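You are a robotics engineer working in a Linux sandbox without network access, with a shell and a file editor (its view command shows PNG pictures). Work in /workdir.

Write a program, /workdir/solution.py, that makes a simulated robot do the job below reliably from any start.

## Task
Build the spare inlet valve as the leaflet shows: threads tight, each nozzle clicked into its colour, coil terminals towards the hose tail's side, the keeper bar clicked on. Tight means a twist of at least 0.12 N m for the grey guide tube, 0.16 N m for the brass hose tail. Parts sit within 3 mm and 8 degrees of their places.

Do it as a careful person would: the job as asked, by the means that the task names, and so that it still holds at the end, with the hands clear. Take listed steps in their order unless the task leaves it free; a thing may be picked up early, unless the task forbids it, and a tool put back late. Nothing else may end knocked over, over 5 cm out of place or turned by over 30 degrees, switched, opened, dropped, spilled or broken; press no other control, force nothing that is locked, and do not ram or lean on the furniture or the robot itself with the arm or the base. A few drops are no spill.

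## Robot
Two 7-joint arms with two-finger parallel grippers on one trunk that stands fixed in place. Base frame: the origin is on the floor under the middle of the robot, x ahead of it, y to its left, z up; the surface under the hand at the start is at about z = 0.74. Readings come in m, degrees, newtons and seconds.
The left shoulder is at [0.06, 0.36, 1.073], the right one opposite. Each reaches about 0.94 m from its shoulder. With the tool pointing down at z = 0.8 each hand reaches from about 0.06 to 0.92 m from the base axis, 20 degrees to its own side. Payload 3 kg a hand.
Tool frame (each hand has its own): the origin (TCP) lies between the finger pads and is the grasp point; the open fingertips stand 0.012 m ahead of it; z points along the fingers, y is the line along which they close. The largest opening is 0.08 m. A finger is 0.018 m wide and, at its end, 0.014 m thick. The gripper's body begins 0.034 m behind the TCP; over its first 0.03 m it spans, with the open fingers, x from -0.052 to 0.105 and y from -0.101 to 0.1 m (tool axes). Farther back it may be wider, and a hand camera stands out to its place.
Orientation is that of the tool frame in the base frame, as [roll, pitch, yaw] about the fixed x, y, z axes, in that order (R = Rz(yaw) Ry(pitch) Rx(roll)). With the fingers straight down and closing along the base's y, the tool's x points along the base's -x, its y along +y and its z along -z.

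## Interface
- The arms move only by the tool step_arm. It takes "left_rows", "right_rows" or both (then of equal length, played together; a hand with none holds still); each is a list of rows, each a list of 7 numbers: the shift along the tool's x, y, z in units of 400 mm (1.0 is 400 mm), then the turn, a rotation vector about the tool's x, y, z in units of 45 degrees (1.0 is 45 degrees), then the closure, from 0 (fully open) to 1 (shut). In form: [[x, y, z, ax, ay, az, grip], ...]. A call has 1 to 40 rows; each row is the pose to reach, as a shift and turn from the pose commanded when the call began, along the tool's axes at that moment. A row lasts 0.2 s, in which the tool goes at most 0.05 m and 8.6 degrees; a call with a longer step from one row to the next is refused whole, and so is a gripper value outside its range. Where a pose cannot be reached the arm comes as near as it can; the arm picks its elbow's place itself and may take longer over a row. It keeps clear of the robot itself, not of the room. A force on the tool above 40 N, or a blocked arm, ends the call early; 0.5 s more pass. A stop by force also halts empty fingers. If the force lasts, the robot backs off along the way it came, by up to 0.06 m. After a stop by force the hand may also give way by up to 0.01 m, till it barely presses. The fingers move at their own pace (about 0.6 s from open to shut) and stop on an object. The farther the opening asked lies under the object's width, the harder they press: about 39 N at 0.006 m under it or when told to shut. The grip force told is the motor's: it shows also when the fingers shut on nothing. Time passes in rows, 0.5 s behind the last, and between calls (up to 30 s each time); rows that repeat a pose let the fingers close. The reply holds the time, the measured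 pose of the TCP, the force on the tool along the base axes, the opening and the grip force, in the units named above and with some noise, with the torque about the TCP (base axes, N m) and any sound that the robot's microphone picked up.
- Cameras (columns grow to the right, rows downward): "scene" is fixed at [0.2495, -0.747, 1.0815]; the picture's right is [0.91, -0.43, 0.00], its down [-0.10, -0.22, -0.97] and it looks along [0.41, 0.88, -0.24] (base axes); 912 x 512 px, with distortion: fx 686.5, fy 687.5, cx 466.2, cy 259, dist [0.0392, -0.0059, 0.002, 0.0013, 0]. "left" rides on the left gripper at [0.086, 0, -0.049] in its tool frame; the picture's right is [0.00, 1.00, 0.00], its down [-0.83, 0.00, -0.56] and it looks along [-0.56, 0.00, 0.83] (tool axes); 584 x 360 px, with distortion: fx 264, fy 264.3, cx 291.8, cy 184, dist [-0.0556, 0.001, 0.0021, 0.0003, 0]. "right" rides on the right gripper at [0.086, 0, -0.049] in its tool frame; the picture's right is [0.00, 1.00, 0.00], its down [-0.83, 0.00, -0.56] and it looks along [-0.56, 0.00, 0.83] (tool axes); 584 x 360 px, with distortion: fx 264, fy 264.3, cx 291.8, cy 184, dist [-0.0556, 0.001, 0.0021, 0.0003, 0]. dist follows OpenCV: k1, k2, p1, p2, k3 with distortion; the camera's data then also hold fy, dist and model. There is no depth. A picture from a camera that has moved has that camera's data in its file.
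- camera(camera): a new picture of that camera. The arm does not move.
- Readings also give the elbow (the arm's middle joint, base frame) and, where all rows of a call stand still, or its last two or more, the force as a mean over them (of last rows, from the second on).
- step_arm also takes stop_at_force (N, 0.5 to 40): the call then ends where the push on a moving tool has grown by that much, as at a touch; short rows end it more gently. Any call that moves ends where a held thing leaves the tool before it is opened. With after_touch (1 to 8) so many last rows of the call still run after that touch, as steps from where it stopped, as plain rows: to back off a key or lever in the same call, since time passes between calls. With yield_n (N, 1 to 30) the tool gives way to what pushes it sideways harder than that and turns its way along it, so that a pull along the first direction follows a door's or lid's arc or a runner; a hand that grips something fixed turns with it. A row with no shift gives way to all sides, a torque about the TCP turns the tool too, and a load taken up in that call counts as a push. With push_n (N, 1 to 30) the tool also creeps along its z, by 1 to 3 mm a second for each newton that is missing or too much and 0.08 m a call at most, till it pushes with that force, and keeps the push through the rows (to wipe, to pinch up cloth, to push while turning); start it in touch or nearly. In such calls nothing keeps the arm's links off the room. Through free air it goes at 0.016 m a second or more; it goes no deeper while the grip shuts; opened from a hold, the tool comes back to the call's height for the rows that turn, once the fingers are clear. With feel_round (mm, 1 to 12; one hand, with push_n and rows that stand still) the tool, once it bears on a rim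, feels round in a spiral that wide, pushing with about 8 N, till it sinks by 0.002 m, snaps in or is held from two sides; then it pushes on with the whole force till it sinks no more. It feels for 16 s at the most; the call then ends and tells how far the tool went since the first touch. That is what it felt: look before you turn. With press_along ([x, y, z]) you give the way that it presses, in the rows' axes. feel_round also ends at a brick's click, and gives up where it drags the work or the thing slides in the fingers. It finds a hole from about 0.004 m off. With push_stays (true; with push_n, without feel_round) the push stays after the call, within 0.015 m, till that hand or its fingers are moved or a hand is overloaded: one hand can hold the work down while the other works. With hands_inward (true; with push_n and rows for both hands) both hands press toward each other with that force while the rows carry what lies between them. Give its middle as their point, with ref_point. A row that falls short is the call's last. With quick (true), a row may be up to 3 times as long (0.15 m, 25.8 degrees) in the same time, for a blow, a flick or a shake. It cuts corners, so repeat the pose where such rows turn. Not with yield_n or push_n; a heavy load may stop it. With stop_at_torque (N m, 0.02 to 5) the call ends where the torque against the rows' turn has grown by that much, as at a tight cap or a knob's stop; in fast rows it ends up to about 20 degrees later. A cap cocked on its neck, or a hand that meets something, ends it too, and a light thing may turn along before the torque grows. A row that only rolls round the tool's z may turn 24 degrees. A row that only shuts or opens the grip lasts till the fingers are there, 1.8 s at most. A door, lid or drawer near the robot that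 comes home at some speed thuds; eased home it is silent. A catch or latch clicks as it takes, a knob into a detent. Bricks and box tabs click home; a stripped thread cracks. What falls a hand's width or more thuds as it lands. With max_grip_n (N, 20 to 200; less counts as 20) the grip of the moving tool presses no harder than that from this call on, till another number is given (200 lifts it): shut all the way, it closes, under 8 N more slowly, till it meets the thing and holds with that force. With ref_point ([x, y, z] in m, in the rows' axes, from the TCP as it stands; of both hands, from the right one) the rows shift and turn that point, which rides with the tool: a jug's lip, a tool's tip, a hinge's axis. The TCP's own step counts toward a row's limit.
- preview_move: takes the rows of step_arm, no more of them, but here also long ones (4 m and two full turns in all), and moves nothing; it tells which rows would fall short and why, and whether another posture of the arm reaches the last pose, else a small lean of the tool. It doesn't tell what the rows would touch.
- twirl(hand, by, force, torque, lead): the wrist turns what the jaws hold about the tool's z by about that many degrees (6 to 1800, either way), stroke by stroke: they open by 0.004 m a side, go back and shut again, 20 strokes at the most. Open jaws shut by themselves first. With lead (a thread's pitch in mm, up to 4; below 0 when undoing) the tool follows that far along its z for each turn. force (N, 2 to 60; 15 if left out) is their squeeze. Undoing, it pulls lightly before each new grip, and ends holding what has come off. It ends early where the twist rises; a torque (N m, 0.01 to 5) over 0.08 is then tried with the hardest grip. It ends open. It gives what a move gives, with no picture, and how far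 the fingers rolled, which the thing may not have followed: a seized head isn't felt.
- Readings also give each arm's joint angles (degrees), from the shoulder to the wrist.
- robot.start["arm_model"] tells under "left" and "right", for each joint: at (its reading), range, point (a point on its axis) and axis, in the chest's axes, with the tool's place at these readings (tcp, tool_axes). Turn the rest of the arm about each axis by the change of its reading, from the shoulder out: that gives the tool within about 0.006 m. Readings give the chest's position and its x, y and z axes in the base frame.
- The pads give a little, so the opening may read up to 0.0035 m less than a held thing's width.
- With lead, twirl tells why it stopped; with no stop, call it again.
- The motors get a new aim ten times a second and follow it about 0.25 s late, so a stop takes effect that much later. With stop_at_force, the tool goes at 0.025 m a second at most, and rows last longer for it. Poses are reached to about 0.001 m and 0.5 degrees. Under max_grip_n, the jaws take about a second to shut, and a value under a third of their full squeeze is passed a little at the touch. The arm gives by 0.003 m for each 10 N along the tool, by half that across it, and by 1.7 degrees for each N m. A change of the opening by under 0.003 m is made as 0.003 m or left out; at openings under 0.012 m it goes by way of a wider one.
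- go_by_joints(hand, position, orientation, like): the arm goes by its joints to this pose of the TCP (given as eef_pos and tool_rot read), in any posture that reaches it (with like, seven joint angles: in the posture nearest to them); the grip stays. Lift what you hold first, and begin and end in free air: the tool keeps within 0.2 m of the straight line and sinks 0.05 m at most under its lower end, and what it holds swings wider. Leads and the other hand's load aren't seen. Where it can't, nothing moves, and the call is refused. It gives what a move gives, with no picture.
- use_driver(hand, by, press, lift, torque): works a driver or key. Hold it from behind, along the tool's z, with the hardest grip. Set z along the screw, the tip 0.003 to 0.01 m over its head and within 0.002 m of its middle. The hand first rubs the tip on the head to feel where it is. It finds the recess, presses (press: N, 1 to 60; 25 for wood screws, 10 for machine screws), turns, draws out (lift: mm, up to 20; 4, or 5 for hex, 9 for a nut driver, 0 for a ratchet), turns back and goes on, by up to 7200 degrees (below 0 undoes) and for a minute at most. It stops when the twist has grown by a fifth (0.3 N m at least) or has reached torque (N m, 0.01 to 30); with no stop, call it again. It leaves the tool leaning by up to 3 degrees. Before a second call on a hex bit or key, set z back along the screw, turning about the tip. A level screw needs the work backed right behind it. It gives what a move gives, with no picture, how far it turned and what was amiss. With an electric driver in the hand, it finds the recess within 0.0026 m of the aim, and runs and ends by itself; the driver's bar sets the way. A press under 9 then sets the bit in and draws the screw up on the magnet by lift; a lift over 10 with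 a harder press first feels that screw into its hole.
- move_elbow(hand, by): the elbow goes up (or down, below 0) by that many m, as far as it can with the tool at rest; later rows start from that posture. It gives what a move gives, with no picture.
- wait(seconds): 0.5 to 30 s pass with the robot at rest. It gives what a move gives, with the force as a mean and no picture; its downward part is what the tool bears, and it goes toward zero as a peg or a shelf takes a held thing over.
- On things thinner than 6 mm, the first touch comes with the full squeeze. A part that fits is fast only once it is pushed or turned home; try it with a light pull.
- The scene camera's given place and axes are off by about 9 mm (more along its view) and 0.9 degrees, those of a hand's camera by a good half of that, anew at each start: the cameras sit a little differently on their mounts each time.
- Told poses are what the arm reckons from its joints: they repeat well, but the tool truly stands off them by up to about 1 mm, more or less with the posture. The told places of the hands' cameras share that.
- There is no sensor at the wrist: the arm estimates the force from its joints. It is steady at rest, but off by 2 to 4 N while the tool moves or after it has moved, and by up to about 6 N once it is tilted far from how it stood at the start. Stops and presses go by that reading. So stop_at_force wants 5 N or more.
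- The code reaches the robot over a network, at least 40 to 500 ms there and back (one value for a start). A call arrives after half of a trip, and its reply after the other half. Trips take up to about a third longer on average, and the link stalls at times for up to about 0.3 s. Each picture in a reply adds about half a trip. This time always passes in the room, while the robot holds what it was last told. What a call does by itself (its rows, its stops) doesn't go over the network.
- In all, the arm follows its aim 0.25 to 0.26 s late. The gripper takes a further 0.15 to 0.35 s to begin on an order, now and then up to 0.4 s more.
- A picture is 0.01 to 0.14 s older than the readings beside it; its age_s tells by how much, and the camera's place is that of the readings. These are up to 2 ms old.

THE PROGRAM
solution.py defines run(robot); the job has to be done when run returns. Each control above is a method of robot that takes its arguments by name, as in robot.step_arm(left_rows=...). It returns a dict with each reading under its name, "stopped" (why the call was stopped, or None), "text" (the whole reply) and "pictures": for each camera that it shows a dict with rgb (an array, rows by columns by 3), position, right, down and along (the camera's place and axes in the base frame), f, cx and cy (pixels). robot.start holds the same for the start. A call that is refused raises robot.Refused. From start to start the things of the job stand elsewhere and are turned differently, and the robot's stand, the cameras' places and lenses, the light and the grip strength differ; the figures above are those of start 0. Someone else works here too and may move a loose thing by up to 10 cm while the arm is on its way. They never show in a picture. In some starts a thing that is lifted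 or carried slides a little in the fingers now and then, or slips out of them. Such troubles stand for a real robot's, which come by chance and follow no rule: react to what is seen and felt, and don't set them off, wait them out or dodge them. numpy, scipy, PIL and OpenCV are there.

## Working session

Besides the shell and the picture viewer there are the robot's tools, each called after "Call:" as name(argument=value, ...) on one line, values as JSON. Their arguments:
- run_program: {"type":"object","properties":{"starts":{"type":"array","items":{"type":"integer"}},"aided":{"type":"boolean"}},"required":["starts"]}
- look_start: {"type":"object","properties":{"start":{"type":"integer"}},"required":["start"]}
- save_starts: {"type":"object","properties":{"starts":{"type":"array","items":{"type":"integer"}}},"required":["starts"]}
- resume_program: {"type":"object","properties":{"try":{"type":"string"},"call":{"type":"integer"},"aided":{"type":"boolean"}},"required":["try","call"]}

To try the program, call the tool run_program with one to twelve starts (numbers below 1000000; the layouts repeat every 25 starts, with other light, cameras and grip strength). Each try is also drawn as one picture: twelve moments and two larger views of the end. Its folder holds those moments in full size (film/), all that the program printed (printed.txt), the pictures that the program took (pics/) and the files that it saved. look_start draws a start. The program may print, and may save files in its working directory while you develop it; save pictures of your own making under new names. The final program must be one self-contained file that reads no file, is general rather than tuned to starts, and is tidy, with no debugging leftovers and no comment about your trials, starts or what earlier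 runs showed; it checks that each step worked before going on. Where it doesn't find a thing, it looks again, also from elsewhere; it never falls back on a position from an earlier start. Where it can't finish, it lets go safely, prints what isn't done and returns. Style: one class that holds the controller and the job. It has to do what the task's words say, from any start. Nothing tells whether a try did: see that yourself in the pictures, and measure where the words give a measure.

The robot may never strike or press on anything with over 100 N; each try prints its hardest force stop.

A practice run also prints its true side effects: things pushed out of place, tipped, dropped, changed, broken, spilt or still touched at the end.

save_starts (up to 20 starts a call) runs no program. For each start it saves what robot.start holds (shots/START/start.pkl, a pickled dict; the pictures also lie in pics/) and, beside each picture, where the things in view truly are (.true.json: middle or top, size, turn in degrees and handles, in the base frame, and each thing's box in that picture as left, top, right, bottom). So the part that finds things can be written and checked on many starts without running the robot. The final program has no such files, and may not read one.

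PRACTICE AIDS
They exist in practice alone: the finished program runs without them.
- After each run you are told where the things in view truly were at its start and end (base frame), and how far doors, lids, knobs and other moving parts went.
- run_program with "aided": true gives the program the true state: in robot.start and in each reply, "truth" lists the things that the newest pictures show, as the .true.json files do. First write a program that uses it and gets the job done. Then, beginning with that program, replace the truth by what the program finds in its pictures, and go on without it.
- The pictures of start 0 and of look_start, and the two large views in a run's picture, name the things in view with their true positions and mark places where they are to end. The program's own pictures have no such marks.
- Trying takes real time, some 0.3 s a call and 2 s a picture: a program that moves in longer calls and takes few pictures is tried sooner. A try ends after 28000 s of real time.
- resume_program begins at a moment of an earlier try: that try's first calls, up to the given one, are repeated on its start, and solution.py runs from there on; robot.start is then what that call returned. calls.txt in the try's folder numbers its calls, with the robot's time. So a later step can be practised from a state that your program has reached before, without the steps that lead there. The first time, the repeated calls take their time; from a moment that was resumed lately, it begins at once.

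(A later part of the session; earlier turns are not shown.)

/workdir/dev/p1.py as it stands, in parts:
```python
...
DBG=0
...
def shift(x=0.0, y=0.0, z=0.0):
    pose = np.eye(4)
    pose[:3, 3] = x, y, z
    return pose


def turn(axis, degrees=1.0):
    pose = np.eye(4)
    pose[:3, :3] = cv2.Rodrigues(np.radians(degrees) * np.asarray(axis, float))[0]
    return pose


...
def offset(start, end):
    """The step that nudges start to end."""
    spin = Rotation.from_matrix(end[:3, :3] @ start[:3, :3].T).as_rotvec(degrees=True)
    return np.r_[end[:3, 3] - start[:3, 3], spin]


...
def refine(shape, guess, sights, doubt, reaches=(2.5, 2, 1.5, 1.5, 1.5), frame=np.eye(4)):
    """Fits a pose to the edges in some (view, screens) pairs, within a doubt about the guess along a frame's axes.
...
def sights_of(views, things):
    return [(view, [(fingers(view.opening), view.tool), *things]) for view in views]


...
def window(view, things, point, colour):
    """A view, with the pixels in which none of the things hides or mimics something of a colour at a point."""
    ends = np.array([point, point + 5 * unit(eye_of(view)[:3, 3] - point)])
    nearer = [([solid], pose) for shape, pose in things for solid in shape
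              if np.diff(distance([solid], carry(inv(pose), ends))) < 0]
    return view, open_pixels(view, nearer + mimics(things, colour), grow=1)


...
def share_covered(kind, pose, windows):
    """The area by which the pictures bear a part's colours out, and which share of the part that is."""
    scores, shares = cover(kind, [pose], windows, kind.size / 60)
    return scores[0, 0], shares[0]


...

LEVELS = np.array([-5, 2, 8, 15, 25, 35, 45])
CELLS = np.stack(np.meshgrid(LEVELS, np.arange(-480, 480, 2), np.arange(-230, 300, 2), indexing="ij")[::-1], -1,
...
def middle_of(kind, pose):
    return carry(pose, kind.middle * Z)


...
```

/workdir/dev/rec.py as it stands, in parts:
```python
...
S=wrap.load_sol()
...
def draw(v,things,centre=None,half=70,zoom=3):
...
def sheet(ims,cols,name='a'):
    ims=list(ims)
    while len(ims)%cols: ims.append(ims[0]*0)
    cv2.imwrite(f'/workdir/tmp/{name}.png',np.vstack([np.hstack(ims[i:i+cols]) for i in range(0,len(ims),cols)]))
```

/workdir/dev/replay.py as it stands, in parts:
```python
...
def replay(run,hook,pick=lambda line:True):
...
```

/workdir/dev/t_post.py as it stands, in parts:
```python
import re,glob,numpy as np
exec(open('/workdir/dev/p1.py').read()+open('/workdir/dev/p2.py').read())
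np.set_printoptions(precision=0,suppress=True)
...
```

```bash
cd /workdir && sed -n 346,700p dev/p3.py
```

```text
        spots = carry(self.body, [(x, y, 0) for x in range(-135, 80, 10) for y in range(-270, 280, 10)])
        points = np.vstack([carry(self.body, FIXED_SKIN)]
                           + [carry(other.pose, other.kind.skin) for other in self.parts if other is not part])
        free = KDTree(points[points[:, 2] > self.body[2, 3] + 1, :2]).query(spots[:, :2])[0]
        reach = np.hypot(spots[:, 0] - SHOULDER[0], abs(spots[:, 1]) + SHOULDER[1])
        spot = spots[np.argmax(np.minimum(free, 55) - np.maximum(reach - 760, 0) - reach / 100)]
        if upright:
            return list(shift(*spot) @ SPINS)
        lying = turn(Z, -bearing(part.pose[:3, 2])) @ shift(*-middle_of(part.kind, part.pose)) @ part.pose
        lying = shift(z=1 - lowest(part.kind.shape, lying)) @ lying
        return [shift(*spot) @ turn(Z, yaw) @ lying for yaw in range(-60, 61, 15)]

    def best_route(self, holds, poses, price, seat=None):
        """The cheapest of some holds on a part, together with one of the poses to set it in."""
        best = Record(cost=np.inf)
        points = self.obstacles(poses[0][:3, 3], holds[0].part) if holds else None
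        for hold in holds:
            if price + hold.cost < best.cost:
                cost, pose = self.setting(hold, poses, points)
                if price + hold.cost + cost < best.cost:
                    best = Record(cost=price + hold.cost + cost, hold=hold, pose=pose, seat=seat)
        return best

    def takes(self, pick):
        """The holds by which the other hand can take a part over by its top, cheapest first."""
        kind, hand, holds = pick.part.kind, OTHER[pick.hand], []
        giver = carry(pick.grasp, np.vstack([skin_of(fingers(pick.width + 4)), HAND_SKIN]))
        first = turn(Z, bearing(pick.grasp[:3, 1]) + 90)
        for grasp in grasps([kind.top], LEANS[:-2], first @ SPINS[np.r_[-6:7]])[0]:
            width, middle, _ = bite(kind, grasp)
            if (abs(middle) < 0.6 and gap_to(giver, HAND, grasp) > 6 and fits_part(kind, grasp, width)
                    and gap_to(giver, fingers(width + 10), grasp) > 1.9):
                meeting = shift(self.body[0, 3] - 90, 0, self.body[2, 3] + 70)
                meeting = meeting @ meeting_attitude(pick.hand, pick.grasp, grasp)
                cost = (pick.cost + strain(pick.hand, meeting @ pick.grasp) + strain(hand, meeting @ grasp)
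                        + slant(grasp) / 8 + angle(grasp[:3, 1], -pick.grasp[:3, 1]) / 30)
                holds.append(Record(hand=hand, part=pick.part, grasp=grasp, width=width, slack=10, drag=0,
                                    rough=False, cost=cost, giver=pick))
        return sorted(holds, key=lambda hold: hold.cost)

    def meeting(self, take):
        """The pose for a part, low and well within the table, in which one hand passes it to the other."""
        pick = take.giver
        skin = np.vstack([take.part.kind.skin[::3], carry(pick.grasp, gripper_skin(pick.width + 8))]
                         + [carry(take.grasp @ pose, gripper_skin(take.width + 20)[::2]) for pose in [np.eye(4)] + PEEKS],
                         dtype=np.float32)
        attitude = meeting_attitude(pick.hand, pick.grasp, take.grasp)
        poses = np.array([self.body @ shift(x, y) @ turn(X, tip) @ attitude for x in range(-120, 81, 20)
                          for y in range(-210, 211, 30) for tip in (-15, 0, 15)])
        poses[:, 2, 3] += lifts(self.heights(8), poses, skin)
        costs = risk(self.body, poses[:, :3, 3]) + norm(poses[:, :3, 3] - self.aim[pick.hand][:3, 3], axis=1) / 20
        for hand, tool in [(pick.hand, pick.grasp)] + [(take.hand, take.grasp @ pose) for pose in [np.eye(4)] + PEEKS]:
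            costs += 10 * strain(hand, poses @ tool)
        return poses[costs.argmin()]

    def route(self, part, seat):
        """The best hold on a part with the pose to bring it to: its seat, or else a better place. Or None."""
        upright = tilt_of(part.pose) < 45
        holds = self.picks(part)
        if not upright:
            holds = sorted((hold for pick in holds[:4] for hold in self.takes(pick)), key=lambda hold: hold.cost)
        routes = []
        if seat and (upright or part.kind is not COIL):
            routes.append(self.best_route(holds, self.seat_poses(seat), 0, seat))
        if part.kind not in NOZZLES and part.kind is not BAR:
            routes.append(self.best_route(holds, self.spare_poses(part, True), 12 + 20 * part.moves if upright else 6))
        if min((route.cost for route in routes), default=np.inf) > 16:
            routes.append(self.best_route(self.picks(part, rough=True), self.spare_poses(part, upright),
                                          12 + 20 * part.moves))
        return min(routes, key=lambda route: route.cost)

    # ------------------------------------------------------------ handling

    def close_on(self, hold):
        self.grip(hold.hand, 0)
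        width = self.width(hold.hand)
        if not max(3, 0 if hold.rough else hold.width - 4) < width < hold.width + 2.5:
            raise RuntimeError(f"the {hold.hand} hand missed the {hold.part.kind.name}")
        self.held[hold.hand], hold.width = hold, width

    def let_go(self, hand):
        self.held[hand] = None
        self.grip(hand, min(self.width(hand) + 8, 80))

    def reach_for(self, hold, pose):
        """Goes from near by to a grasp on a part in a pose, and closes the fingers."""
        goal = pose @ hold.grasp @ shift(y=hold.drag)
        self.opening[hold.hand] = hold.width + hold.slack
        self.move(hold.hand, goal @ shift(z=-28), pace=15)
        if self.feel(hold.hand, goal, force=8, pace=4) > 2.5:
            raise RuntimeError(f"the {hold.hand} hand met something on its way to the {hold.part.kind.name}")
        self.close_on(hold)

    def hand_over(self, take):
        pick, kind = take.giver, take.part.kind
        self.travel(pick.hand, self.meeting(take) @ pick.grasp)
        pose = self.tool(pick.hand) @ inv(pick.grasp)
        self.opening[take.hand] = take.width + take.slack + 10
        self.travel(take.hand, pose @ take.grasp @ PEEKS[0] @ shift(z=-50))
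        views = []
        for peek in PEEKS:
            self.move(take.hand, pose @ take.grasp @ peek, pace=30)
            views.append(self.look(take.hand))
        jaws = fingers(self.width(pick.hand)), self.tool(pick.hand)
        found, share = locate(kind, pose, views, [jaws], [(-7, 7), (-1, 1), (-4, 8)], [2, 1, 2, 4, 8, 4], jaws[1])
        if DBG: print("handover", pose[:3, 3], offset(inv(jaws[1]) @ pose, inv(jaws[1]) @ found), share, locate.support)
        if share < 0.5:
            raise RuntimeError(f"the {kind.name} has shifted in the {pick.hand} hand")
        self.reach_for(take, found)
        self.let_go(pick.hand)
        self.move(pick.hand, self.aim[pick.hand] @ shift(z=-90), pace=30)
        self.park(pick.hand)

    def set_down(self, hand, pose):
        hold = self.held[hand]
        self.travel(hand, shift(z=12) @ pose @ hold.grasp)
        self.feel(hand, shift(z=-5) @ pose @ hold.grasp)
        self.let_go(hand)
        hold.part.pose = pose
        hold.part.moves += 1

    def foot(self, hand):
        """How high the held part's foot is in the valve."""
        return (inv(self.body) @ self.tool(hand) @ inv(self.held[hand].grasp))[2, 3]

    def feel_round(self, hand):
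        down = self.tool(hand)[:3, :3].T @ -Z
        self.play({hand: [self.aim[hand]] * 3}, push_n=8, feel_round=4, press_along=list(down))

    def click(self, hand):
        """Presses down harder and harder, holding the line, till a catch takes. Returns whether one did."""
        spot, clicked = self.tool(hand)[:3, 3], False
        for _ in range(16):
            back = spot - self.tool(hand)[:3, 3]
            stopped = self.play({hand: [shift(*0.7 * back[:2], -1.5) @ self.aim[hand]]})
            clicked = "snap" in self.reading["text"] or "click" in self.reading["text"]
            if clicked or stopped or self.push(hand) > 31:
                break
        self.play({hand: glide(hand, self.aim[hand], self.tool(hand), 4)})
        return clicked

    def look_at_held(self, hand, play):
        """Corrects the grasp where the picture shows the part off it by more than the play."""
        hold, view = self.held[hand], self.look(hand)
        pose, share = locate(hold.part.kind, view.tool @ inv(hold.grasp), [view], self.things(hold.part),
                             [(0, 0), (0, 0), (-6, 12)], [0.7, 0.2, 2, 0.3, 3, 0.3], view.tool)
        slip = offset(inv(hold.grasp), inv(view.tool) @ pose)
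        if DBG: print("in hand", slip, share, locate.support)
        if share < 0.5:
            raise RuntimeError(f"the {hold.part.kind.name} has shifted in the {hand} hand")
        hold.grasp = inv(nudged(inv(hold.grasp), slip * (abs(slip) > play * np.array([1, 1, 0.5, 3, 3, 3]))))

    def insert(self, hand, seat, pose):
        """Lowers the held part into its seat, feeling for that if it bears on the rim, and clicks it in if need be."""
        hold, lift = self.held[hand], shift(z=seat.entry - seat.home)
        self.travel(hand, lift @ pose @ hold.grasp)
        for play in (1.4, 0, 0):
            self.look_at_held(hand, play)
            self.move(hand, lift @ pose @ hold.grasp, pace=10)
            self.feel(hand, shift(z=-3) @ pose @ hold.grasp)
            if DBG: print("foot", self.foot(hand), seat.rest)
            if self.foot(hand) > seat.rest + 2.2:
                self.feel_round(hand)
                self.feel(hand, shift(z=seat.home - 3 - self.foot(hand)) @ self.aim[hand])
                if DBG: print("foot", self.foot(hand), seat.rest)
            if self.foot(hand) < seat.rest + 2.5 and (seat.kind not in NOZZLES + [BAR] or self.click(hand)):
                if DBG: print("foot", self.foot(hand), seat.home)
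                self.let_go(hand)
                hold.part.pose, hold.part.seat = pose, seat
                return
            self.move(hand, shift(z=seat.entry - self.foot(hand)) @ self.aim[hand], pace=5)
        raise RuntimeError(f"the {seat.kind.name} did not go into its seat")

    def strokes(self, hand, part):
        """The first grasp and the angle of the best strokes by which the hand can turn a part clockwise."""
        points, best = self.obstacles(part.pose[:3, 3], part), Record(cost=np.inf)
        for pitch in LEANS[:-2]:
            poses, costs = grasps([part.kind.top], [pitch], SPINS[::-1])
            width = bite(part.kind, poses[0])[0]
            costs += strain(hand, part.pose @ poses)
            costs += [np.isfinite(cost) and crowding(part.pose @ pose, width + 9, points, self.body)
                      for cost, pose in zip(costs, poses)]
            for start, count in itertools.product(range(24), range(4, 13)):
                cost = costs[np.arange(start, start + count + 1) % 24].mean() + abs(pitch) / 5 + 30 / count
                if cost < best.cost:
                    best = Record(cost=cost, hand=hand, grasp=poses[start], width=width, angle=15 * count)
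        return best

    def roll(self, hand, grasp, spins, opening):
        """Sets the fingers to an opening, then turns the hand clockwise about the axis of the part in the grasp."""
        self.opening[hand] = opening
        axis = self.aim[hand] @ (DOWN if slant(grasp) < 1 else inv(grasp))
        if stopped := self.play({hand: [axis @ turn(Z, -spin) @ inv(axis) @ self.aim[hand] for spin in spins]}):
            raise RuntimeError(f"the {hand} hand was stopped while screwing ({stopped})")

    def twist(self, hand, run):
        """Turns the part a little farther, and returns the twist that the wrist is rid of as the fingers open."""
        self.roll(hand, run.grasp, [0, 5, 8, 10, 11, 12], 0)
        loaded = self.reading[hand + "_torque"][2]
        self.grip(hand, run.width + 9)
        return loaded - self.reading[hand + "_torque"][2]

    def screw(self, part):
        """Runs a part down its thread, stroke by stroke, until it twice takes the twist that counts as tight."""
        run = min((self.strokes(hand, part) for hand in SIDE),
                  key=lambda run: run.cost + norm(self.aim[run.hand][:3, 3] - part.pose[:3, 3]) / 200)
        if np.isinf(run.cost):
            raise RuntimeError(f"there is no room to turn the {part.kind.name}")
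        hand, depth, proofs = run.hand, part.seat.rest - part.seat.home, 0
        if DBG: print("strokes", hand, run.angle, slant(run.grasp))
        self.park(OTHER[hand])
        self.opening[hand] = run.width + 9
        self.travel(hand, shift(z=depth) @ part.pose @ run.grasp)
        spins = np.linspace(0, run.angle, int(run.angle / (23 if slant(run.grasp) < 1 else 8)) + 2)
        for turned in range(run.angle, 2600, run.angle):
            self.roll(hand, run.grasp, spins, 0)
            self.roll(hand, run.grasp, -spins, run.width + 9)
            left = depth - turned / 215
            start = shift(z=max(left, 0)) @ part.pose @ run.grasp
            self.move(hand, start, pace=10)
            if DBG and 0 <= left < 2.6: print("loose", turned, np.array([self.twist(hand, run) for _ in range(2)])); self.move(hand, start, pace=10)
            if left < 0:
                twists = [self.twist(hand, run) for _ in range(3)]
                if DBG: print("twist", turned, np.array(twists))
                proofs += sum(twist >= TIGHT[part.kind.name] for twist in twists)
                if proofs >= 2:
                    return
                self.move(hand, start, pace=10)
        raise RuntimeError(f"the {part.kind.name} does not get tight")

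    def choose(self, seats):
        """The loose part that is easiest to fit next: its first hold, and its seat."""
        options = [(part, seat) for seat in seats for part in self.parts if not part.seat and part.kind is seat.kind
                   and (seat is seats[0] or part.kind in NOZZLES)]
        if not options:
            raise RuntimeError(f"no {seats[0].kind.name} was found")
        best, goal = Record(cost=np.inf), None
        for part, seat in sorted(options, key=lambda option: tilt_of(option[0].pose) > 45):
            route = self.route(part, seat)
            if route.cost < best.cost:
                best, goal = route, seat
            if best.cost < 8:
                break
        if goal is None:
            raise RuntimeError(f"the {options[0][0].kind.name} cannot be reached")
        return best.hold.giver or best.hold, goal

    def transfer(self, seats):
        """Moves one part into one of the seats, or to a place from which that can be done."""
        pick, seat = self.choose(seats)
        part, hover = pick.part, pick.part.pose @ pick.grasp @ shift(0, pick.drag, -40)
        self.misses.append(part.pose @ pick.grasp)
        self.park(OTHER[pick.hand])
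        if self.twisted(pick.hand) > 42:
            self.park(pick.hand)
        self.opening[pick.hand] = min(pick.width + 24, 80)
        self.inspect(pick.hand, part, hover)
        self.misses.pop()
        route = self.route(part, seat)
        if np.isinf(route.cost):
            raise RuntimeError(f"the {part.kind.name} cannot be reached")
        pick = route.hold.giver or route.hold
        if DBG: print("route", part.kind.name, part.pose[:3, 3], tilt_of(part.pose), route.cost, pick.hand, "rough" * pick.rough, "handover" * bool(route.hold.giver), "seat" * bool(route.seat))
        self.park(OTHER[pick.hand])
        self.misses.append(part.pose @ pick.grasp)
        hover = part.pose @ pick.grasp @ shift(0, pick.drag, -40)
        if norm(offset(self.aim[pick.hand], hover)) > 15:
            self.opening[pick.hand] = pick.width + pick.slack
            self.travel(pick.hand, hover)
        self.reach_for(pick, part.pose)
        if route.hold.giver:
            self.hand_over(route.hold)
        self.misses.pop()
        if route.seat:
            self.insert(route.hold.hand, route.seat, route.pose)
        else:
            self.set_down(route.hold.hand, route.pose)

    def advance(self, seats):
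        """Does the next thing towards filling the seats."""
        if not any(part.seat is seat for part in self.parts for seat in seats):
            self.transfer(seats)
        for part in self.parts:
            if part.seat and not part.seat.done:
                if part.kind.name in TIGHT:
                    self.screw(part)
                part.seat.done = True

    def clear_hands(self):
        """Takes both hands out of the way. A part that is still held is put down on the mat first."""
        for hand, hold in self.held.items():
            if hold and (self.width(hand) < 2.5 or self.held[OTHER[hand]] and not hold.giver):
                self.held[hand] = None
            elif hold:
                hold.rough = True
        for hand in sorted(SIDE, key=lambda hand: bool(self.held[hand])):
            if hold := self.held[hand]:
                poses = self.spare_poses(hold.part, bool(hold.giver) or tilt_of(hold.part.pose) < 45)
                pose = self.setting(hold, poses, self.obstacles(poses[0][:3, 3], hold.part))[1]
                try:
                    self.set_down(hand, poses[0] if pose is None else pose)
                except RuntimeError:
                    self.held[hand] = None
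                    self.feel(hand, shift(z=-100) @ self.aim[hand])
                    self.let_go(hand)
            elif self.opening[hand] == 0:
                self.let_go(hand)
            if self.aim[hand][2, 3] < 900:
                self.feel(hand, self.aim[hand] @ shift(z=-35), force=20, pace=5)
            if self.leaflet is not None:
                self.park(hand)

    def assemble(self):
        """Takes the leaflet's steps in their order, and looks at each before the next."""
        for step in self.steps:
            for _ in range(25):
                if seats := [seat for seat in step if not seat.done]:
                    self.advance(seats)
            if not all(seat.done for seat in step):
                raise RuntimeError(f"a {step[0].kind.name} could not be brought to its seat")
            if not any(step is checked for checked in self.checked):
                self.review(step)
                self.checked.append(step)

    def build(self):
        for attempt in range(12):
            try:
                if attempt:
                    self.clear_hands()
                if not self.steps:
                    self.survey()
                elif attempt:
                    self.take_stock(self.sweep())
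                self.assemble()
                break
            except (RuntimeError, self.robot.Refused) as mishap:
                print(f"Mishap: {mishap}.")
                if DBG: self.mishap()
        self.clear_hands()
        left = Counter(seat.kind.name for step in self.steps for seat in step if not seat.done)
        print(f"Not done: {dict(left) or 'all of it'}." if left or not self.steps else "The valve is built.")


def run(robot):
    ValveBuilder(robot).build()
```

```bash
cd /workdir && cat dev/t_loc.py dev/t_x.py dev/replay.py dev/rec.py; cat dev/wrap.py; ls runs
```

```text
from replay import *
S.DBG=1; pat=sys.argv[1]
def hook(O,b):
    O.old=getattr(O,'old',O.locate)
    def locate(kind,pose,views,things,spans,doubt,frame):
        r=O.old(kind,pose,views,things,spans,doubt,frame); q=S.locate(kind,pose,views,things,spans,doubt,frame)
        f=lambda p:S.offset(S.inv(frame)@pose,S.inv(frame)@p)[:5].round(1)
        if len(views)>1 and kind.name=='guide tube' or S.norm(f(r[0])[:3])>2.5 or S.norm(f(q[0])[:3])>2.5: print(run[-1],b.robot.n,kind.name[:5],len(views),f(r[0]),'->',f(q[0]),'%.2f %.2f'%(q[1],S.locate.support))
        return r
    O.locate=locate
for run in sys.argv[2:]: replay(run,hook,lambda blk:re.search(pat,blk))
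from replay import *
S.DBG=1; ims=[]
def hook(O,b):
    O.old=getattr(O,'old',O.locate)
    def locate(kind,pose,views,things,spans,doubt,frame):
        r=O.old(kind,pose,views,things,spans,doubt,frame)
        if b.robot.n in want:
            S.DBG=2; print(b.robot.n); q=S.locate(kind,pose,views,things,spans,doubt,frame)
            for v in views: ims.append(draw(v,[(kind.shape,pose),(kind.shape,q[0])],S.middle_of(kind,pose),65,3))
        return r
    O.locate=locate
for run,want in (('015_start2',[312]),('015_start0',[365]),('015_start6',[378])): replay(run,hook,lambda blk:any(f'#{n} ' in blk for n in want))
sheet(ims,4)
"replay(run, hook, pick): runs the run's own sol.py on its recorded replies, one advance per state"
from rec import *
import types
class End(BaseException): pass
class Replay:
    Refused=type('Refused',(Exception,),{})
    def __init__(s,run,n): s.run,s.n=run,n
    def __getattr__(s,name):
        def call(**kw):
            s.n+=1
            try: nm,_,r=pickle.load(open(f'{rdir(s.run)}/rec/{s.n}.pkl','rb'))
            except FileNotFoundError: raise End
            if nm!=name: raise End
            return r
        return call
def replay(run,hook,pick=lambda line:True):
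    O=wrap.load_sol(rdir(run)+'/sol.py'); O.print=lambda *a:None
    log=open(rdir(run)+'/log.txt').read()
    for blk in log.split('=== advance ')[1:]:
        n=int(re.search(r'state(\d+)',blk)[1])
        if not pick(blk): continue
        b=O.ValveBuilder.__new__(O.ValveBuilder); vars(b).update(wrap.undump(O,f'{rdir(run)}/rec/state{n}.pkl')['vars']); b.robot=Replay(run,n)
        hook(O,b)
        step=next(s for s in b.steps if not all(q.done for q in s))
        try: b.advance([q for q in step if not q.done])
        except (End,RuntimeError): pass
import sys,glob,pickle,re,os,time
sys.path.insert(0,'/workdir/dev')
import build, wrap, numpy as np, cv2
S=wrap.load_sol()
def rdir(run): return glob.glob(f'/workdir/runs/{run}*' if '_' not in run else f'/workdir/runs/{run}')[0]
def rec(run,n): return pickle.load(open(f'{rdir(run)}/rec/{n}.pkl','rb'))[2]
def states(run): return sorted(int(re.search(r'state(\d+)',f)[1]) for f in glob.glob(rdir(run)+'/rec/state*'))
def builder(run,n):
    m=max([s for s in states(run) if s<=n] or states(run)[:1]); st=wrap.undump(S,f'{rdir(run)}/rec/state{m}.pkl')
    b=S.ValveBuilder.__new__(S.ValveBuilder); vars(b).update(st['vars']); return b
def view(run,n,b):
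    r=rec(run,n); m=n
    while 't' not in rec(run,m): m-=1
    b.reading=rec(run,m); h=next(iter(r['pictures']))
    b.robot=S.Record(camera=lambda camera:r); v=b.look(h); v.truth=r.get('truth'); return v
def calls(run,pat): return [int(m[1]) for m in re.finditer(r'^#(\d+) .*'+pat,open(rdir(run)+'/log.txt').read(),re.M)]
def draw(v,things,centre=None,half=70,zoom=3):
    im=np.clip(v.rgb*220/v.white.max(),0,255).astype(np.uint8)[...,::-1]; im=cv2.resize(im,None,fx=zoom,fy=zoom,interpolation=cv2.INTER_CUBIC)
    for k,(shape,pose) in enumerate(things):
        e=S.carry(S.inv(pose),S.eye_of(v)[:3,3]); p,_=S.outline(shape,e); p=p[~S.screened(shape,e,p)]
        for x,y in (S.project(v,S.carry(pose,p))+.5)*zoom-.5:
            if abs(x)+abs(y)<1e5: cv2.circle(im,(int(x),int(y)),1,[(0,0,255),(0,255,0),(0,255,255),(255,0,255)][k%4],-1)
    if centre is not None:
        c=S.project(v,centre)*zoom; im=cv2.getRectSubPix(im,(2*half*zoom,2*half*zoom),tuple(map(float,c)))
    return im
def sheet(ims,cols,name='a'):
    ims=list(ims)
    while len(ims)%cols: ims.append(ims[0]*0)
    cv2.imwrite(f'/workdir/tmp/{name}.png',np.vstack([np.hstack(ims[i:i+cols]) for i in range(0,len(ims),cols)]))
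"dev wrapper: logs calls, records replies, pickles states. cfg.json: {state: path, stop: n transfers, until: step index}"
import sys, os, json, pickle, time, builtins, traceback, io, shutil
sys.path.insert(0,'/workdir/dev')
import numpy as np, cv2
cv2.setNumThreads(1)
np.set_printoptions(precision=2,suppress=True,linewidth=200)
def load_sol(path='/workdir/dev/sol.py'):
    import types
    S=types.ModuleType('sol'); sys.modules['sol']=S
    exec(compile(open(path).read(),path,'exec'),S.__dict__); return S
def consts(S):
    c={k.name:k for k in S.KINDS}; c.update({'s'+k.name:k.shape for k in S.KINDS}); c.update(BODY=S.BODY,LEAFLET=S.LEAFLET); return c
def dump(S,obj,path):
    ids={id(v):k for k,v in consts(S).items()}
    with open(path,'wb') as f:
        p=pickle.Pickler(f); p.persistent_id=lambda o: ids.get(id(o)); p.dump(obj)
def undump(S,path):
    u=pickle.Unpickler(open(path,'rb')); u.persistent_load=consts(S).__getitem__; return u.load()
SK=('robot','advance','survey','mishap')
class Halt(BaseException): pass
SKIP=('stops so far','stopped in','left_','right_','chest','t:','left joints','right joints')
class Proxy:
    def __init__(s,robot,n,log):
        s.robot,s.start,s.n,s.log,s.Refused=robot,robot.start,n,log,robot.Refused; s.truth=robot.start.get('truth'); s.t=0
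        os.makedirs('rec',exist_ok=True); pickle.dump(dict(robot.start),open('rec/start.pkl','wb'))
    def __getattr__(s,name):
        def call(**kw):
            who='>'.join([f.name for f in traceback.extract_stack() if f.filename.endswith('sol.py') and f.name not in('play','build','advance','run','<listcomp>')][-3:])
            try: r=getattr(s.robot,name)(**kw)
            except Exception as e:
                s.log(f'REFUSED {name} {who} {e}'); raise
            s.n+=1; s.truth=r.get('truth') or s.truth; s.t=r.get('t',s.t)
            pickle.dump((name,kw,dict(r)),open(f'rec/{s.n}.pkl','wb'))
            if name=='camera': s.log(f'#{s.n} {who} cam {kw["camera"]}'); return r
            hs=[h for h in('left','right') if h+'_rows' in kw or kw.get('hand')==h]
            o={k:v for k,v in kw.items() if not k.endswith('_rows') and k not in('hand','press_along')}
            f=lambda v,m=1,d=1:','.join(f'{x*m:.{d}f}' for x in v)
            t=f'#{s.n} t{r["t"]:.0f} {who}'+''.join(f' {h[0].upper()}[{len(kw.get(h+"_rows",[]))}] {f(r[h+"_eef_pos"],1000)} F{f(r[h+"_contact_force"],1,0)} Tz{r[h+"_torque"][2]:.2f} w{r[h+"_gripper_width"]*1000:.1f}/{r[h+"_finger_force"]:.0f}' for h in hs)
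            ex=[l for l in r['text'].split('\n') if l and not l.startswith(SKIP)]
            s.log(t+(f' {o}' if o else '')+(f' STOP {r["stopped"]}' if r['stopped'] else '')+(f' {ex}' if ex else ''))
            return r
        return call
def run(robot):
    cfg=json.load(open('/workdir/dev/cfg.json'))
    open('sol.py','w').write(''.join(open(f'/workdir/dev/p{k}.py').read() for k in (1,2,3)))
    S=load_sol(os.path.abspath('sol.py')); S.DBG=1
    fh=open('log.txt','w')
    def log(*a):
        builtins.print(*[round(float(x),2) if isinstance(x,(float,np.floating)) else x for x in a],file=fh,flush=True)
    S.print=log
    st=undump(S,cfg['state']) if cfg.get('state') and robot.start['t']>0 else None
    px=Proxy(robot,st['n'] if st else 0,log)
    if st:
        b=S.ValveBuilder.__new__(S.ValveBuilder); vars(b).update(st['vars']); b.robot=px
        if cfg.get('patch'): exec(cfg['patch'],dict(S=S,b=b,np=np))
    else: b=S.ValveBuilder(px)
    adv=b.advance; count=[0]; t0=time.time()
    def advance(*a,**k):
        dump(S,dict(n=px.n,vars={k:v for k,v in vars(b).items() if k not in SK}),f'rec/state{px.n}.pkl')
        if count[0]>=cfg.get('stop',999) or a[0][0].kind.name==cfg.get('until'): raise Halt
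        count[0]+=1; log(f'=== advance {a[0][0].kind.name} state{px.n} real {time.time()-t0:.0f} cpu {time.process_time():.0f}')
        return adv(*a,**k)
    b.advance=advance; nm=[0]
    def mishap():
        nm[0]+=1; dump(S,dict(n=px.n,vars={k:v for k,v in vars(b).items() if k not in SK}),f'rec/state{px.n}.pkl'); log(f'MISHAP at {px.n}')
        if nm[0]>=cfg.get('mishaps',5): raise Halt
    b.mishap=mishap
    if cfg.get('order') and not st:
        sv=b.survey
        def survey(): sv(); b.steps=[b.steps[k] for k in cfg['order']]
        b.survey=survey
    try:
        if cfg.get('probe'): exec(open(cfg['probe']).read(),dict(S=S,b=b,np=np,log=log,print=log,px=px))
        else: b.build()
    except Halt: log('halt')
    except Exception: log(traceback.format_exc()); print(traceback.format_exc()[-300:])
    log('end',px.n,px.t,time.time()-t0); import resource; print('mishaps',nm[0],'done',sum(s.done for q in b.steps for s in q),'real',round(time.time()-t0),'MB',resource.getrusage(0).ru_maxrss//1024)
002_start1
003_start0
004_start2
005_start2
006_start2
007_start2
008_start0
008_start1
008_start10
008_start11
008_start27
008_start3
008_start4
008_start5
008_start6
008_start7
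008_start8
008_start9
009_start2
010_start2
011_start0
011_start2
012_start0
013_start0
014_start0
014_start1
014_start2
014_start3
015_start0
015_start1
015_start2
015_start3
015_start4
015_start6
```

```bash
cd /workdir && python - <<'E'
import re
s=open('dev/p1.py').read()
a=s.index('def locate('); b=s.index('LEVELS = ')
s=s[:a]+'''def locate(kind, pose, views, things, slides, doubt, tool):
    """Finds a held part that may have swung between the pads, and slid by some amounts along the tool's x and z.

    Returns the pose and the share of the part that its colours bear out.
    """
    windows = [window(view, things, middle_of(kind, pose), kind.colour) for view in views]
    sights, best = sights_of(views, things), Record(merit=-np.inf)
    for x, z, swing in sorted(itertools.product(*slides, (0, -10, 10)), key=lambda start: norm(start)):
        start = tool @ shift(x, 0, z) @ turn(Y, swing) @ inv(tool) @ pose
        if best.merit < 0 or share_covered(kind, start, windows)[1] > 0.7 * best.share:
            fit, support = refine(kind.shape, start, sights, doubt, (3, 2.5, 2, 1.5, 1.5, 1.5), tool)
            share = share_covered(kind, fit, windows)[1]
            merit = (0.2 + support - 0.003 * norm(offset(pose, fit))) * share
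            if DBG>1: print('   ', x, z, swing, offset(inv(tool) @ pose, inv(tool) @ fit)[[0, 2, 4]], round(share, 2), round(support, 2), round(merit, 3))
            if merit > best.merit:
                best = Record(merit=merit, pose=fit, share=share, support=support)
    if DBG: locate.support = best.support
    return best.pose, best.share


'''+s[b:]
open('dev/p1.py','w').write(s)
E
cat > dev/t_x.py <<'E'
from replay import *
S.DBG=1; ims=[]
SL={2:[(-6,-3,0,3,6),(-3,0,3,6)],1:[(0,),(-5,-2.5,0,2.5,5,7.5,10,12.5)]}
def hook(O,b):
    O.old=getattr(O,'old',O.locate)
    def locate(kind,pose,views,things,spans,doubt,frame):
        r=O.old(kind,pose,views,things,spans,doubt,frame)
        if b.robot.n in want:
            S.DBG=2; L=[]; S.print=lambda *a:L.append(a); t=time.time(); q=S.locate(kind,pose,views,things,SL[len(views)],doubt,frame)
            print(b.robot.n,len(L),time.time()-t)
            for l in sorted(L,key=lambda l:-l[-1])[:6]+L[:1]: print(*l)
            for v in views: ims.append(draw(v,[(kind.shape,pose),(kind.shape,q[0])],S.middle_of(kind,pose),65,3))
        return r
    O.locate=locate
for run,want in (('015_start2',[312]),('015_start0',[365]),('015_start6',[378])): replay(run,hook,lambda blk:any(f'#{n} ' in blk for n in want))
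sheet(ims,4)
E
cd dev && python t_x.py
```

```text
312 60 1.0294291973114014
    0 6 0 [0.73 5.12 1.06] 0.65 0.42 0.399
    3 6 0 [0.82 4.89 1.87] 0.65 0.42 0.395
    0 3 0 [-0.09  5.14 -0.68] 0.67 0.34 0.349
    3 3 0 [1.55 4.59 0.1 ] 0.65 0.35 0.348
    -3 6 0 [-1.99  6.29 -0.54] 0.68 0.3 0.329
    6 0 0 [3.36 2.48 0.23] 0.66 0.26 0.297
    0 0 0 [-0.17  0.97 -0.64] 0.71 0.12 0.225
365 24 0.7204146385192871
    0 12.5 0 [ 0.49 11.69 -1.18] 0.98 0.22 0.38
    0 5 10 [8.7  3.75 8.  ] 0.94 0.22 0.359
    0 7.5 10 [ 8.21  7.69 11.67] 0.92 0.23 0.352
    0 10 10 [8.44 7.65 8.52] 0.91 0.23 0.351
    0 7.5 0 [0.25 9.35 3.06] 0.97 0.19 0.348
    0 10 0 [ 0.54 10.44  1.2 ] 0.98 0.16 0.318
    0 0 0 [ 0.01 -0.22  0.38] 0.84 0.1 0.251
378 24 0.7131438255310059
    0 7.5 0 [0.49 8.23 2.8 ] 0.98 0.25 0.417
    0 10 0 [ 0.24  8.26 -2.02] 0.98 0.25 0.415
    0 2.5 10 [ 8.33  1.99 10.96] 0.9 0.21 0.331
    0 5 10 [8.55 3.55 8.82] 0.88 0.21 0.328
    0 5 0 [ 0.63  4.35 -0.82] 0.95 0.15 0.324
    0 0 0 [-0.11  0.14 -0.3 ] 0.89 0.16 0.315
    0 0 0 [-0.11  0.14 -0.3 ] 0.89 0.16 0.315
```

View /workdir/tmp/a.png

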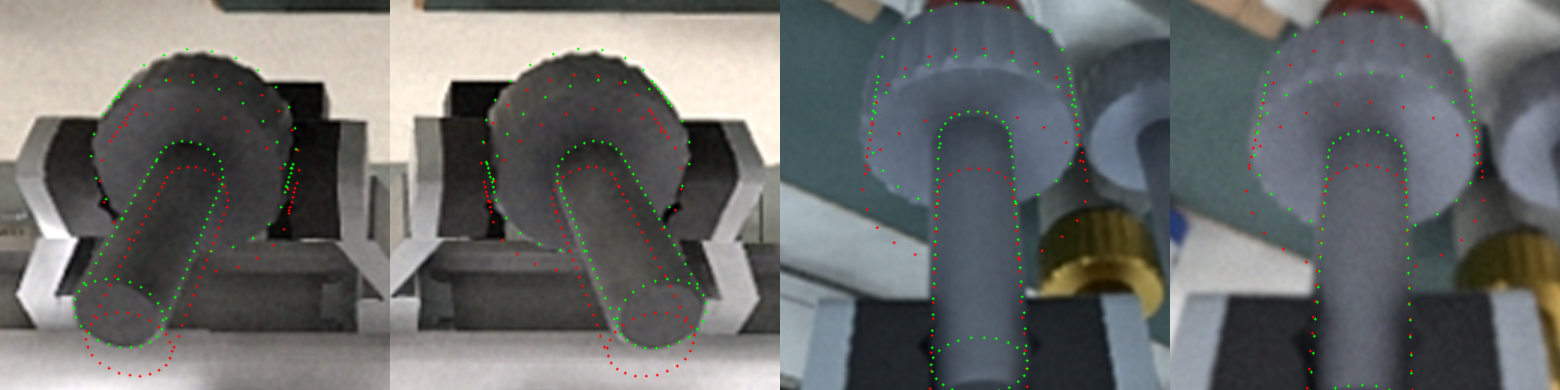

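```bash
cd /workdir && python - <<'E'
s=open('dev/p1.py').read()
s=s.replace("merit = (0.2 + support - 0.003 * norm(offset(pose, fit))) * share","merit = (0.2 + support - 0.003 * norm(offset(pose, fit) * [1, 1, 1, 2, 2, 2])) * share")
open('dev/p1.py','w').write(s)
E
cat > dev/t_loc.py <<'E'
from replay import *
S.DBG=1; pat=sys.argv[1]
SL={2:[(-6,-3,0,3,6),(-3,0,3,6,9)],1:[(0,),np.arange(-5,13,2.5)]}
def hook(O,b):
    O.old=getattr(O,'old',O.locate)
    def locate(kind,pose,views,things,spans,doubt,frame):
        r=O.old(kind,pose,views,things,spans,doubt,frame); q=S.locate(kind,pose,views,things,SL[len(views)],doubt,frame)
        f=lambda p:S.offset(S.inv(frame)@pose,S.inv(frame)@p)[[0,2,4]].round(1)
        N[0]+=1
        if S.norm(f(q[0])[:2])>2 or abs(f(q[0])[2])>4 or q[1]<.6: print(run[-1],b.robot.n,kind.name[:5],len(views),f(r[0]),'->',f(q[0]),'%.2f %.2f'%(q[1],S.locate.support))
        return r
    O.locate=locate
N=[0]
for run in sys.argv[2:]: replay(run,hook,lambda blk:re.search(pat,blk))
print(N)
E
cd dev && (timeout 560 python t_loc.py . 015_start0 015_start1 015_start4 > ../tmp/l1.txt 2>&1 & timeout 560 python t_loc.py . 015_start2 015_start3 015_start6 > ../tmp/l2.txt 2>&1; wait); cat ../tmp/l1.txt ../tmp/l2.txt
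```

```text
0 365 guide 1 [ 0.9  7.5 -1.1] -> [ 0.5 11.7 -1.2] 0.98 0.22
0 579 blue  1 [-0.6  0.1 -0.8] -> [-3.8  1.7 -2.5] 1.00 0.44
1 36 strai 1 [-0.1 -2.3 -2.1] -> [ 0.1 -2.6 -2.7] 0.96 0.48
1 174 plung 1 [0.2 1.3 0.2] -> [-0.5  2.3 -2. ] 0.97 0.35
1 202 plung 1 [0.2 1.3 0. ] -> [ 4.4 -2.2  8.8] 0.97 0.33
1 283 guide 2 [-1.5  2.  -0.2] -> [-0.1  1.8 -1. ] 0.51 0.30
1 356 guide 2 [-7.2  1.2 -0.5] -> [-0.5  1.3 -1.1] 0.50 0.35
1 365 guide 1 [0.9 6.6 1.9] -> [ 0.8  6.4 -0.7] 0.86 0.33
1 428 guide 2 [-1.   2.3 -2.3] -> [-0.4  1.8 -2.3] 0.57 0.32
4 168 plung 2 [ 1.4  1.2 -1.6] -> [ 2.8 -0.2  1.7] 0.92 0.47
[48]
2 55 hose  1 [-0.2 -1.3 -1.6] -> [ 0.2 -2.7 -0.9] 0.96 0.35
2 168 plung 2 [ 0.8  2.8 -3.9] -> [ 0.9  2.8 -4. ] 0.95 0.50
2 251 guide 1 [-0.  -0.3  1.3] -> [ 0.7 -1.9 -2.5] 0.91 0.39
2 312 guide 2 [-7.9  6.5 -0.1] -> [0.7 5.1 1.1] 0.65 0.42
2 320 guide 1 [1.1 6.8 0.6] -> [ 0.6  8.3 -0.8] 0.93 0.35
2 467 red n 1 [-0.6 -0.7 -1.4] -> [-3.6  1.3 -2.7] 0.99 0.56
2 553 blue  2 [ 1.7 -1.2 -5.3] -> [-0.5 -1.2  4.2] 0.97 0.53
2 562 blue  1 [-0.2 -0.4 -0.8] -> [-4.   0.8 -9.8] 1.00 0.62
2 715 coil 2 [ 0.6 -0.4  4.5] -> [ 0.6 -0.8  5.9] 0.87 0.65
3 53 hose  1 [ 0.  -1.  -0.9] -> [ 0.3 -2.  -0.2] 0.96 0.41
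3 267 guide 1 [0.1 8.8 2.7] -> [0.2 8.7 2.6] 0.98 0.22
3 601 green 1 [-0.2 -1.3 -0.5] -> [-4.1  0.2 -6.5] 0.85 0.28
3 677 red n 1 [-0.6 -0.9 -0.7] -> [-3.8  0.7 -2.1] 0.97 0.59
3 767 red n 1 [-0.7 -0.  -2.1] -> [-3.8  1.5 -3.8] 0.97 0.64
3 788 red n 1 [-0.7 -0.  -2.3] -> [-3.8  1.5 -3.6] 0.97 0.68
6 238 guide 1 [0.2 8.  2. ] -> [8.2 4.4 4.9] 0.91 0.27
6 378 guide 1 [0.5 8.2 2.8] -> [ 0.2  8.3 -2. ] 0.98 0.25
6 447 red n 2 [ 1.1 -1.9  1.3] -> [ 1.2 -1.8  0.8] 0.95 0.51
6 538 yello 1 [-0.8  0.2 -2.2] -> [-3.8  1.4 -5.2] 0.95 0.44
6 606 yello 1 [-0.1 -1.6 -3.6] -> [-3.9  1.5 -3.6] 0.98 0.61
6 627 yello 1 [-0.7  1.  -2.9] -> [-3.7  2.9 -3.8] 0.97 0.62
6 696 yello 1 [-0.6 -1.2 -3.3] -> [-3.9  1.1 -4.2] 0.97 0.55
6 785 yello 1 [-0.6 -0.9 -1.9] -> [-4.   1.  -3.6] 0.97 0.53
6 806 yello 1 [-0.4  0.1 -1.3] -> [-3.4  0.2 -7.1] 0.89 0.43
6 827 yello 1 [-0.6  0.  -1.2] -> [-3.4  0.  -7.3] 0.86 0.36
[88]
```

```bash
cd /workdir && for s in 0 1 2 3 4 6; do echo "== $s"; grep -E "^(in hand|foot|=== adv)" runs/015_start$s/log.txt | python -c "
import sys,re
o=''
for l in sys.stdin:
    if l.startswith('==='): o+='\n'+l.split()[2][:5]
    elif l.startswith('in'):
        v=re.findall(r'-?[\d.]+',l); o+=' [x%.1f z%.1f]'%(float(v[0]),float(v[2]))
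    else:
        v=l.split(); o+=' %.1f'%(float(v[1])-float(v[2]))
print(o.replace('\n',' |'))
"; done
```

```text
== 0
 |strai [x-0.2 z-0.7] -0.5 -0.5 |hose [x0.4 z-0.5] -0.5 5.2 |plung [x0.3 z-1.1] 0.9 0.9 |plung [x0.3 z-0.4] -0.2 -0.2 |plung [x0.3 z0.4] 0.4 0.4 |plung [x0.5 z-0.4] 0.5 0.5 |guide [x1.1 z-1.3] 7.2 0.1 4.3 |guide [x0.1 z0.5] -0.4 3.8 |guide [x0.8 z-0.3] -0.2 4.0 |guide [x0.9 z7.5] 13.3 11.6 [x-0.8 z-1.5] 7.0 -1.6 2.6 |red [x-0.6 z-0.1] -0.8 -0.4 |red [x-0.3 z-0.7] 0.6 -0.6 |red |red [x-0.5 z0.1] -0.3 -0.8 |blue |blue [x-0.6 z0.1] -0.1 -0.5 |coil [x-0.0 z-0.1] 18.2 0.1 0.1 |coil [x0.0 z-0.4] 0.0 0.0 |coil [x0.1 z-0.6] -0.1 -0.1 |coil [x-0.1 z-0.0] -0.3 -0.3 |keepe [x-0.4 z-0.7] -3.9 -0.9
== 1
 |strai [x-0.1 z-2.3] 1.6 1.6 |hose [x0.9 z-0.4] -0.3 5.4 |plung [x0.1 z0.6] 0.5 0.5 |plung [x0.2 z-0.1] -0.1 -0.1 |plung [x0.2 z1.3] 1.1 1.1 |plung [x0.2 z1.3] 0.5 0.5 |guide [x0.7 z-0.2] -0.6 3.6 |guide [x0.6 z-0.2] 7.7 0.5 4.7 |guide [x0.9 z6.7] -1.6 2.6 |guide [x0.2 z-0.9] 8.5 0.2 4.4 |guide |guide |guide |guide
== 2
 |strai [x-0.7 z-0.8] 0.7 0.7 |hose [x-0.2 z-1.3] 0.9 6.6 |plung [x0.2 z-1.1] 0.7 0.7 |plung [x0.1 z-0.9] 0.8 0.8 |plung [x0.4 z-0.8] 0.5 0.5 |plung [x0.3 z-0.6] 0.1 0.1 |guide [x0.4 z0.8] -0.6 3.6 |guide [x-0.1 z-0.3] -1.2 2.9 |guide [x1.1 z6.8] -0.0 4.2 |guide [x1.1 z-0.7] -0.2 4.0 |red [x-0.6 z-0.7] -0.3 -0.3 |yello |yello [x-0.3 z0.1] -0.0 -0.4 |yello [x-0.2 z-0.4] -1.1 -0.4 |yello |yello |yello [x-0.6 z-0.4] 0.1 0.1 |coil [x-0.4 z-0.4] 0.4 0.4 |coil [x-0.4 z-0.8] 0.7 0.7 |coil [x-0.1 z-0.5] -0.1 -0.1 |coil |coil [x0.1 z-0.0] 0.6 0.6 |keepe [x-0.6 z7.9] -7.3 -7.5
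== 3
 |strai [x-0.3 z0.2] 0.3 0.3 |hose [x0.0 z-1.0] 6.6 0.7 6.4 |plung [x-0.2 z-0.1] 0.6 0.6 |plung [x-0.1 z-0.9] 0.6 0.6 |plung [x0.2 z-0.7] -0.1 -0.1 |plung [x0.1 z0.0] 0.6 0.6 |guide [x1.1 z-0.6] 6.9 -0.2 4.0 |guide [x0.1 z8.8] 11.5 2.6 [x1.2 z-0.6] 4.3 -2.7 1.5 |guide [x0.7 z0.2] -1.5 2.7 |guide [x1.3 z-0.9] -0.4 3.8 |red [x-0.5 z0.2] 0.2 -0.6 |red [x-0.4 z0.2] 0.2 0.6 |red |red [x-0.3 z-0.7] -0.9 [x-0.2 z-1.4] 11.8 7.3 [x-0.3 z0.3] 13.3 -0.7 |red |red [x-0.6 z-0.9] -8.0 [x-0.4 z-0.2] -8.5 [x-0.6 z0.6] -8.9 |red [x-0.7 z-0.0] -8.2 [x-0.8 z-0.0] -9.0 [x-0.7 z0.3] -8.7 |red [x-0.7 z0.2] -9.0 [x-0.7 z0.2] -8.5 [x-0.6 z0.3] -8.6 |red
== 4
 |strai [x-0.4 z-0.5] -0.1 -0.1 |hose [x-0.3 z-1.0] 7.5 1.4 7.1 |plung [x0.1 z-1.4] 1.0 1.0 |plung [x0.3 z-0.3] 0.4 0.4 |plung [x0.3 z-0.3] 0.0 0.0 |plung [x0.0 z-0.2] 2.2 0.3 0.3 |plung |plung |plung |plung |plung
== 6
 |strai [x-0.1 z-1.3] 1.4 1.4 |hose [x0.4 z-1.1] 1.1 6.8 |plung [x0.0 z-0.3] 0.1 0.1 |plung [x-0.0 z-0.8] 0.8 0.8 |plung [x0.2 z-0.3] 0.1 0.1 |plung [x0.1 z-1.7] 1.2 1.2 |guide [x0.4 z0.1] -0.6 3.6 |guide [x0.2 z8.0] 11.8 -3.2 1.0 |guide [x0.2 z1.2] -1.4 2.8 |guide [x0.5 z8.2] 5.9 -2.1 2.1 |red [x-0.6 z-0.6] -1.6 -1.8 |yello |yello [x-0.8 z0.0] -8.1 [x-0.8 z0.2] -8.5 [x-0.7 z0.2] -8.9 |yello [x-0.1 z-1.6] -9.4 [x-0.7 z1.0] -8.9 [x-0.7 z0.4] -7.9 |yello [x-0.7 z-1.2] -8.5 [x-0.2 z-0.5] -8.6 [x-0.2 z-0.0] -8.6 |yello [x-0.6 z-0.9] -8.9 [x-0.5 z0.1] -8.9 [x-0.6 z0.0] -6.5
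```

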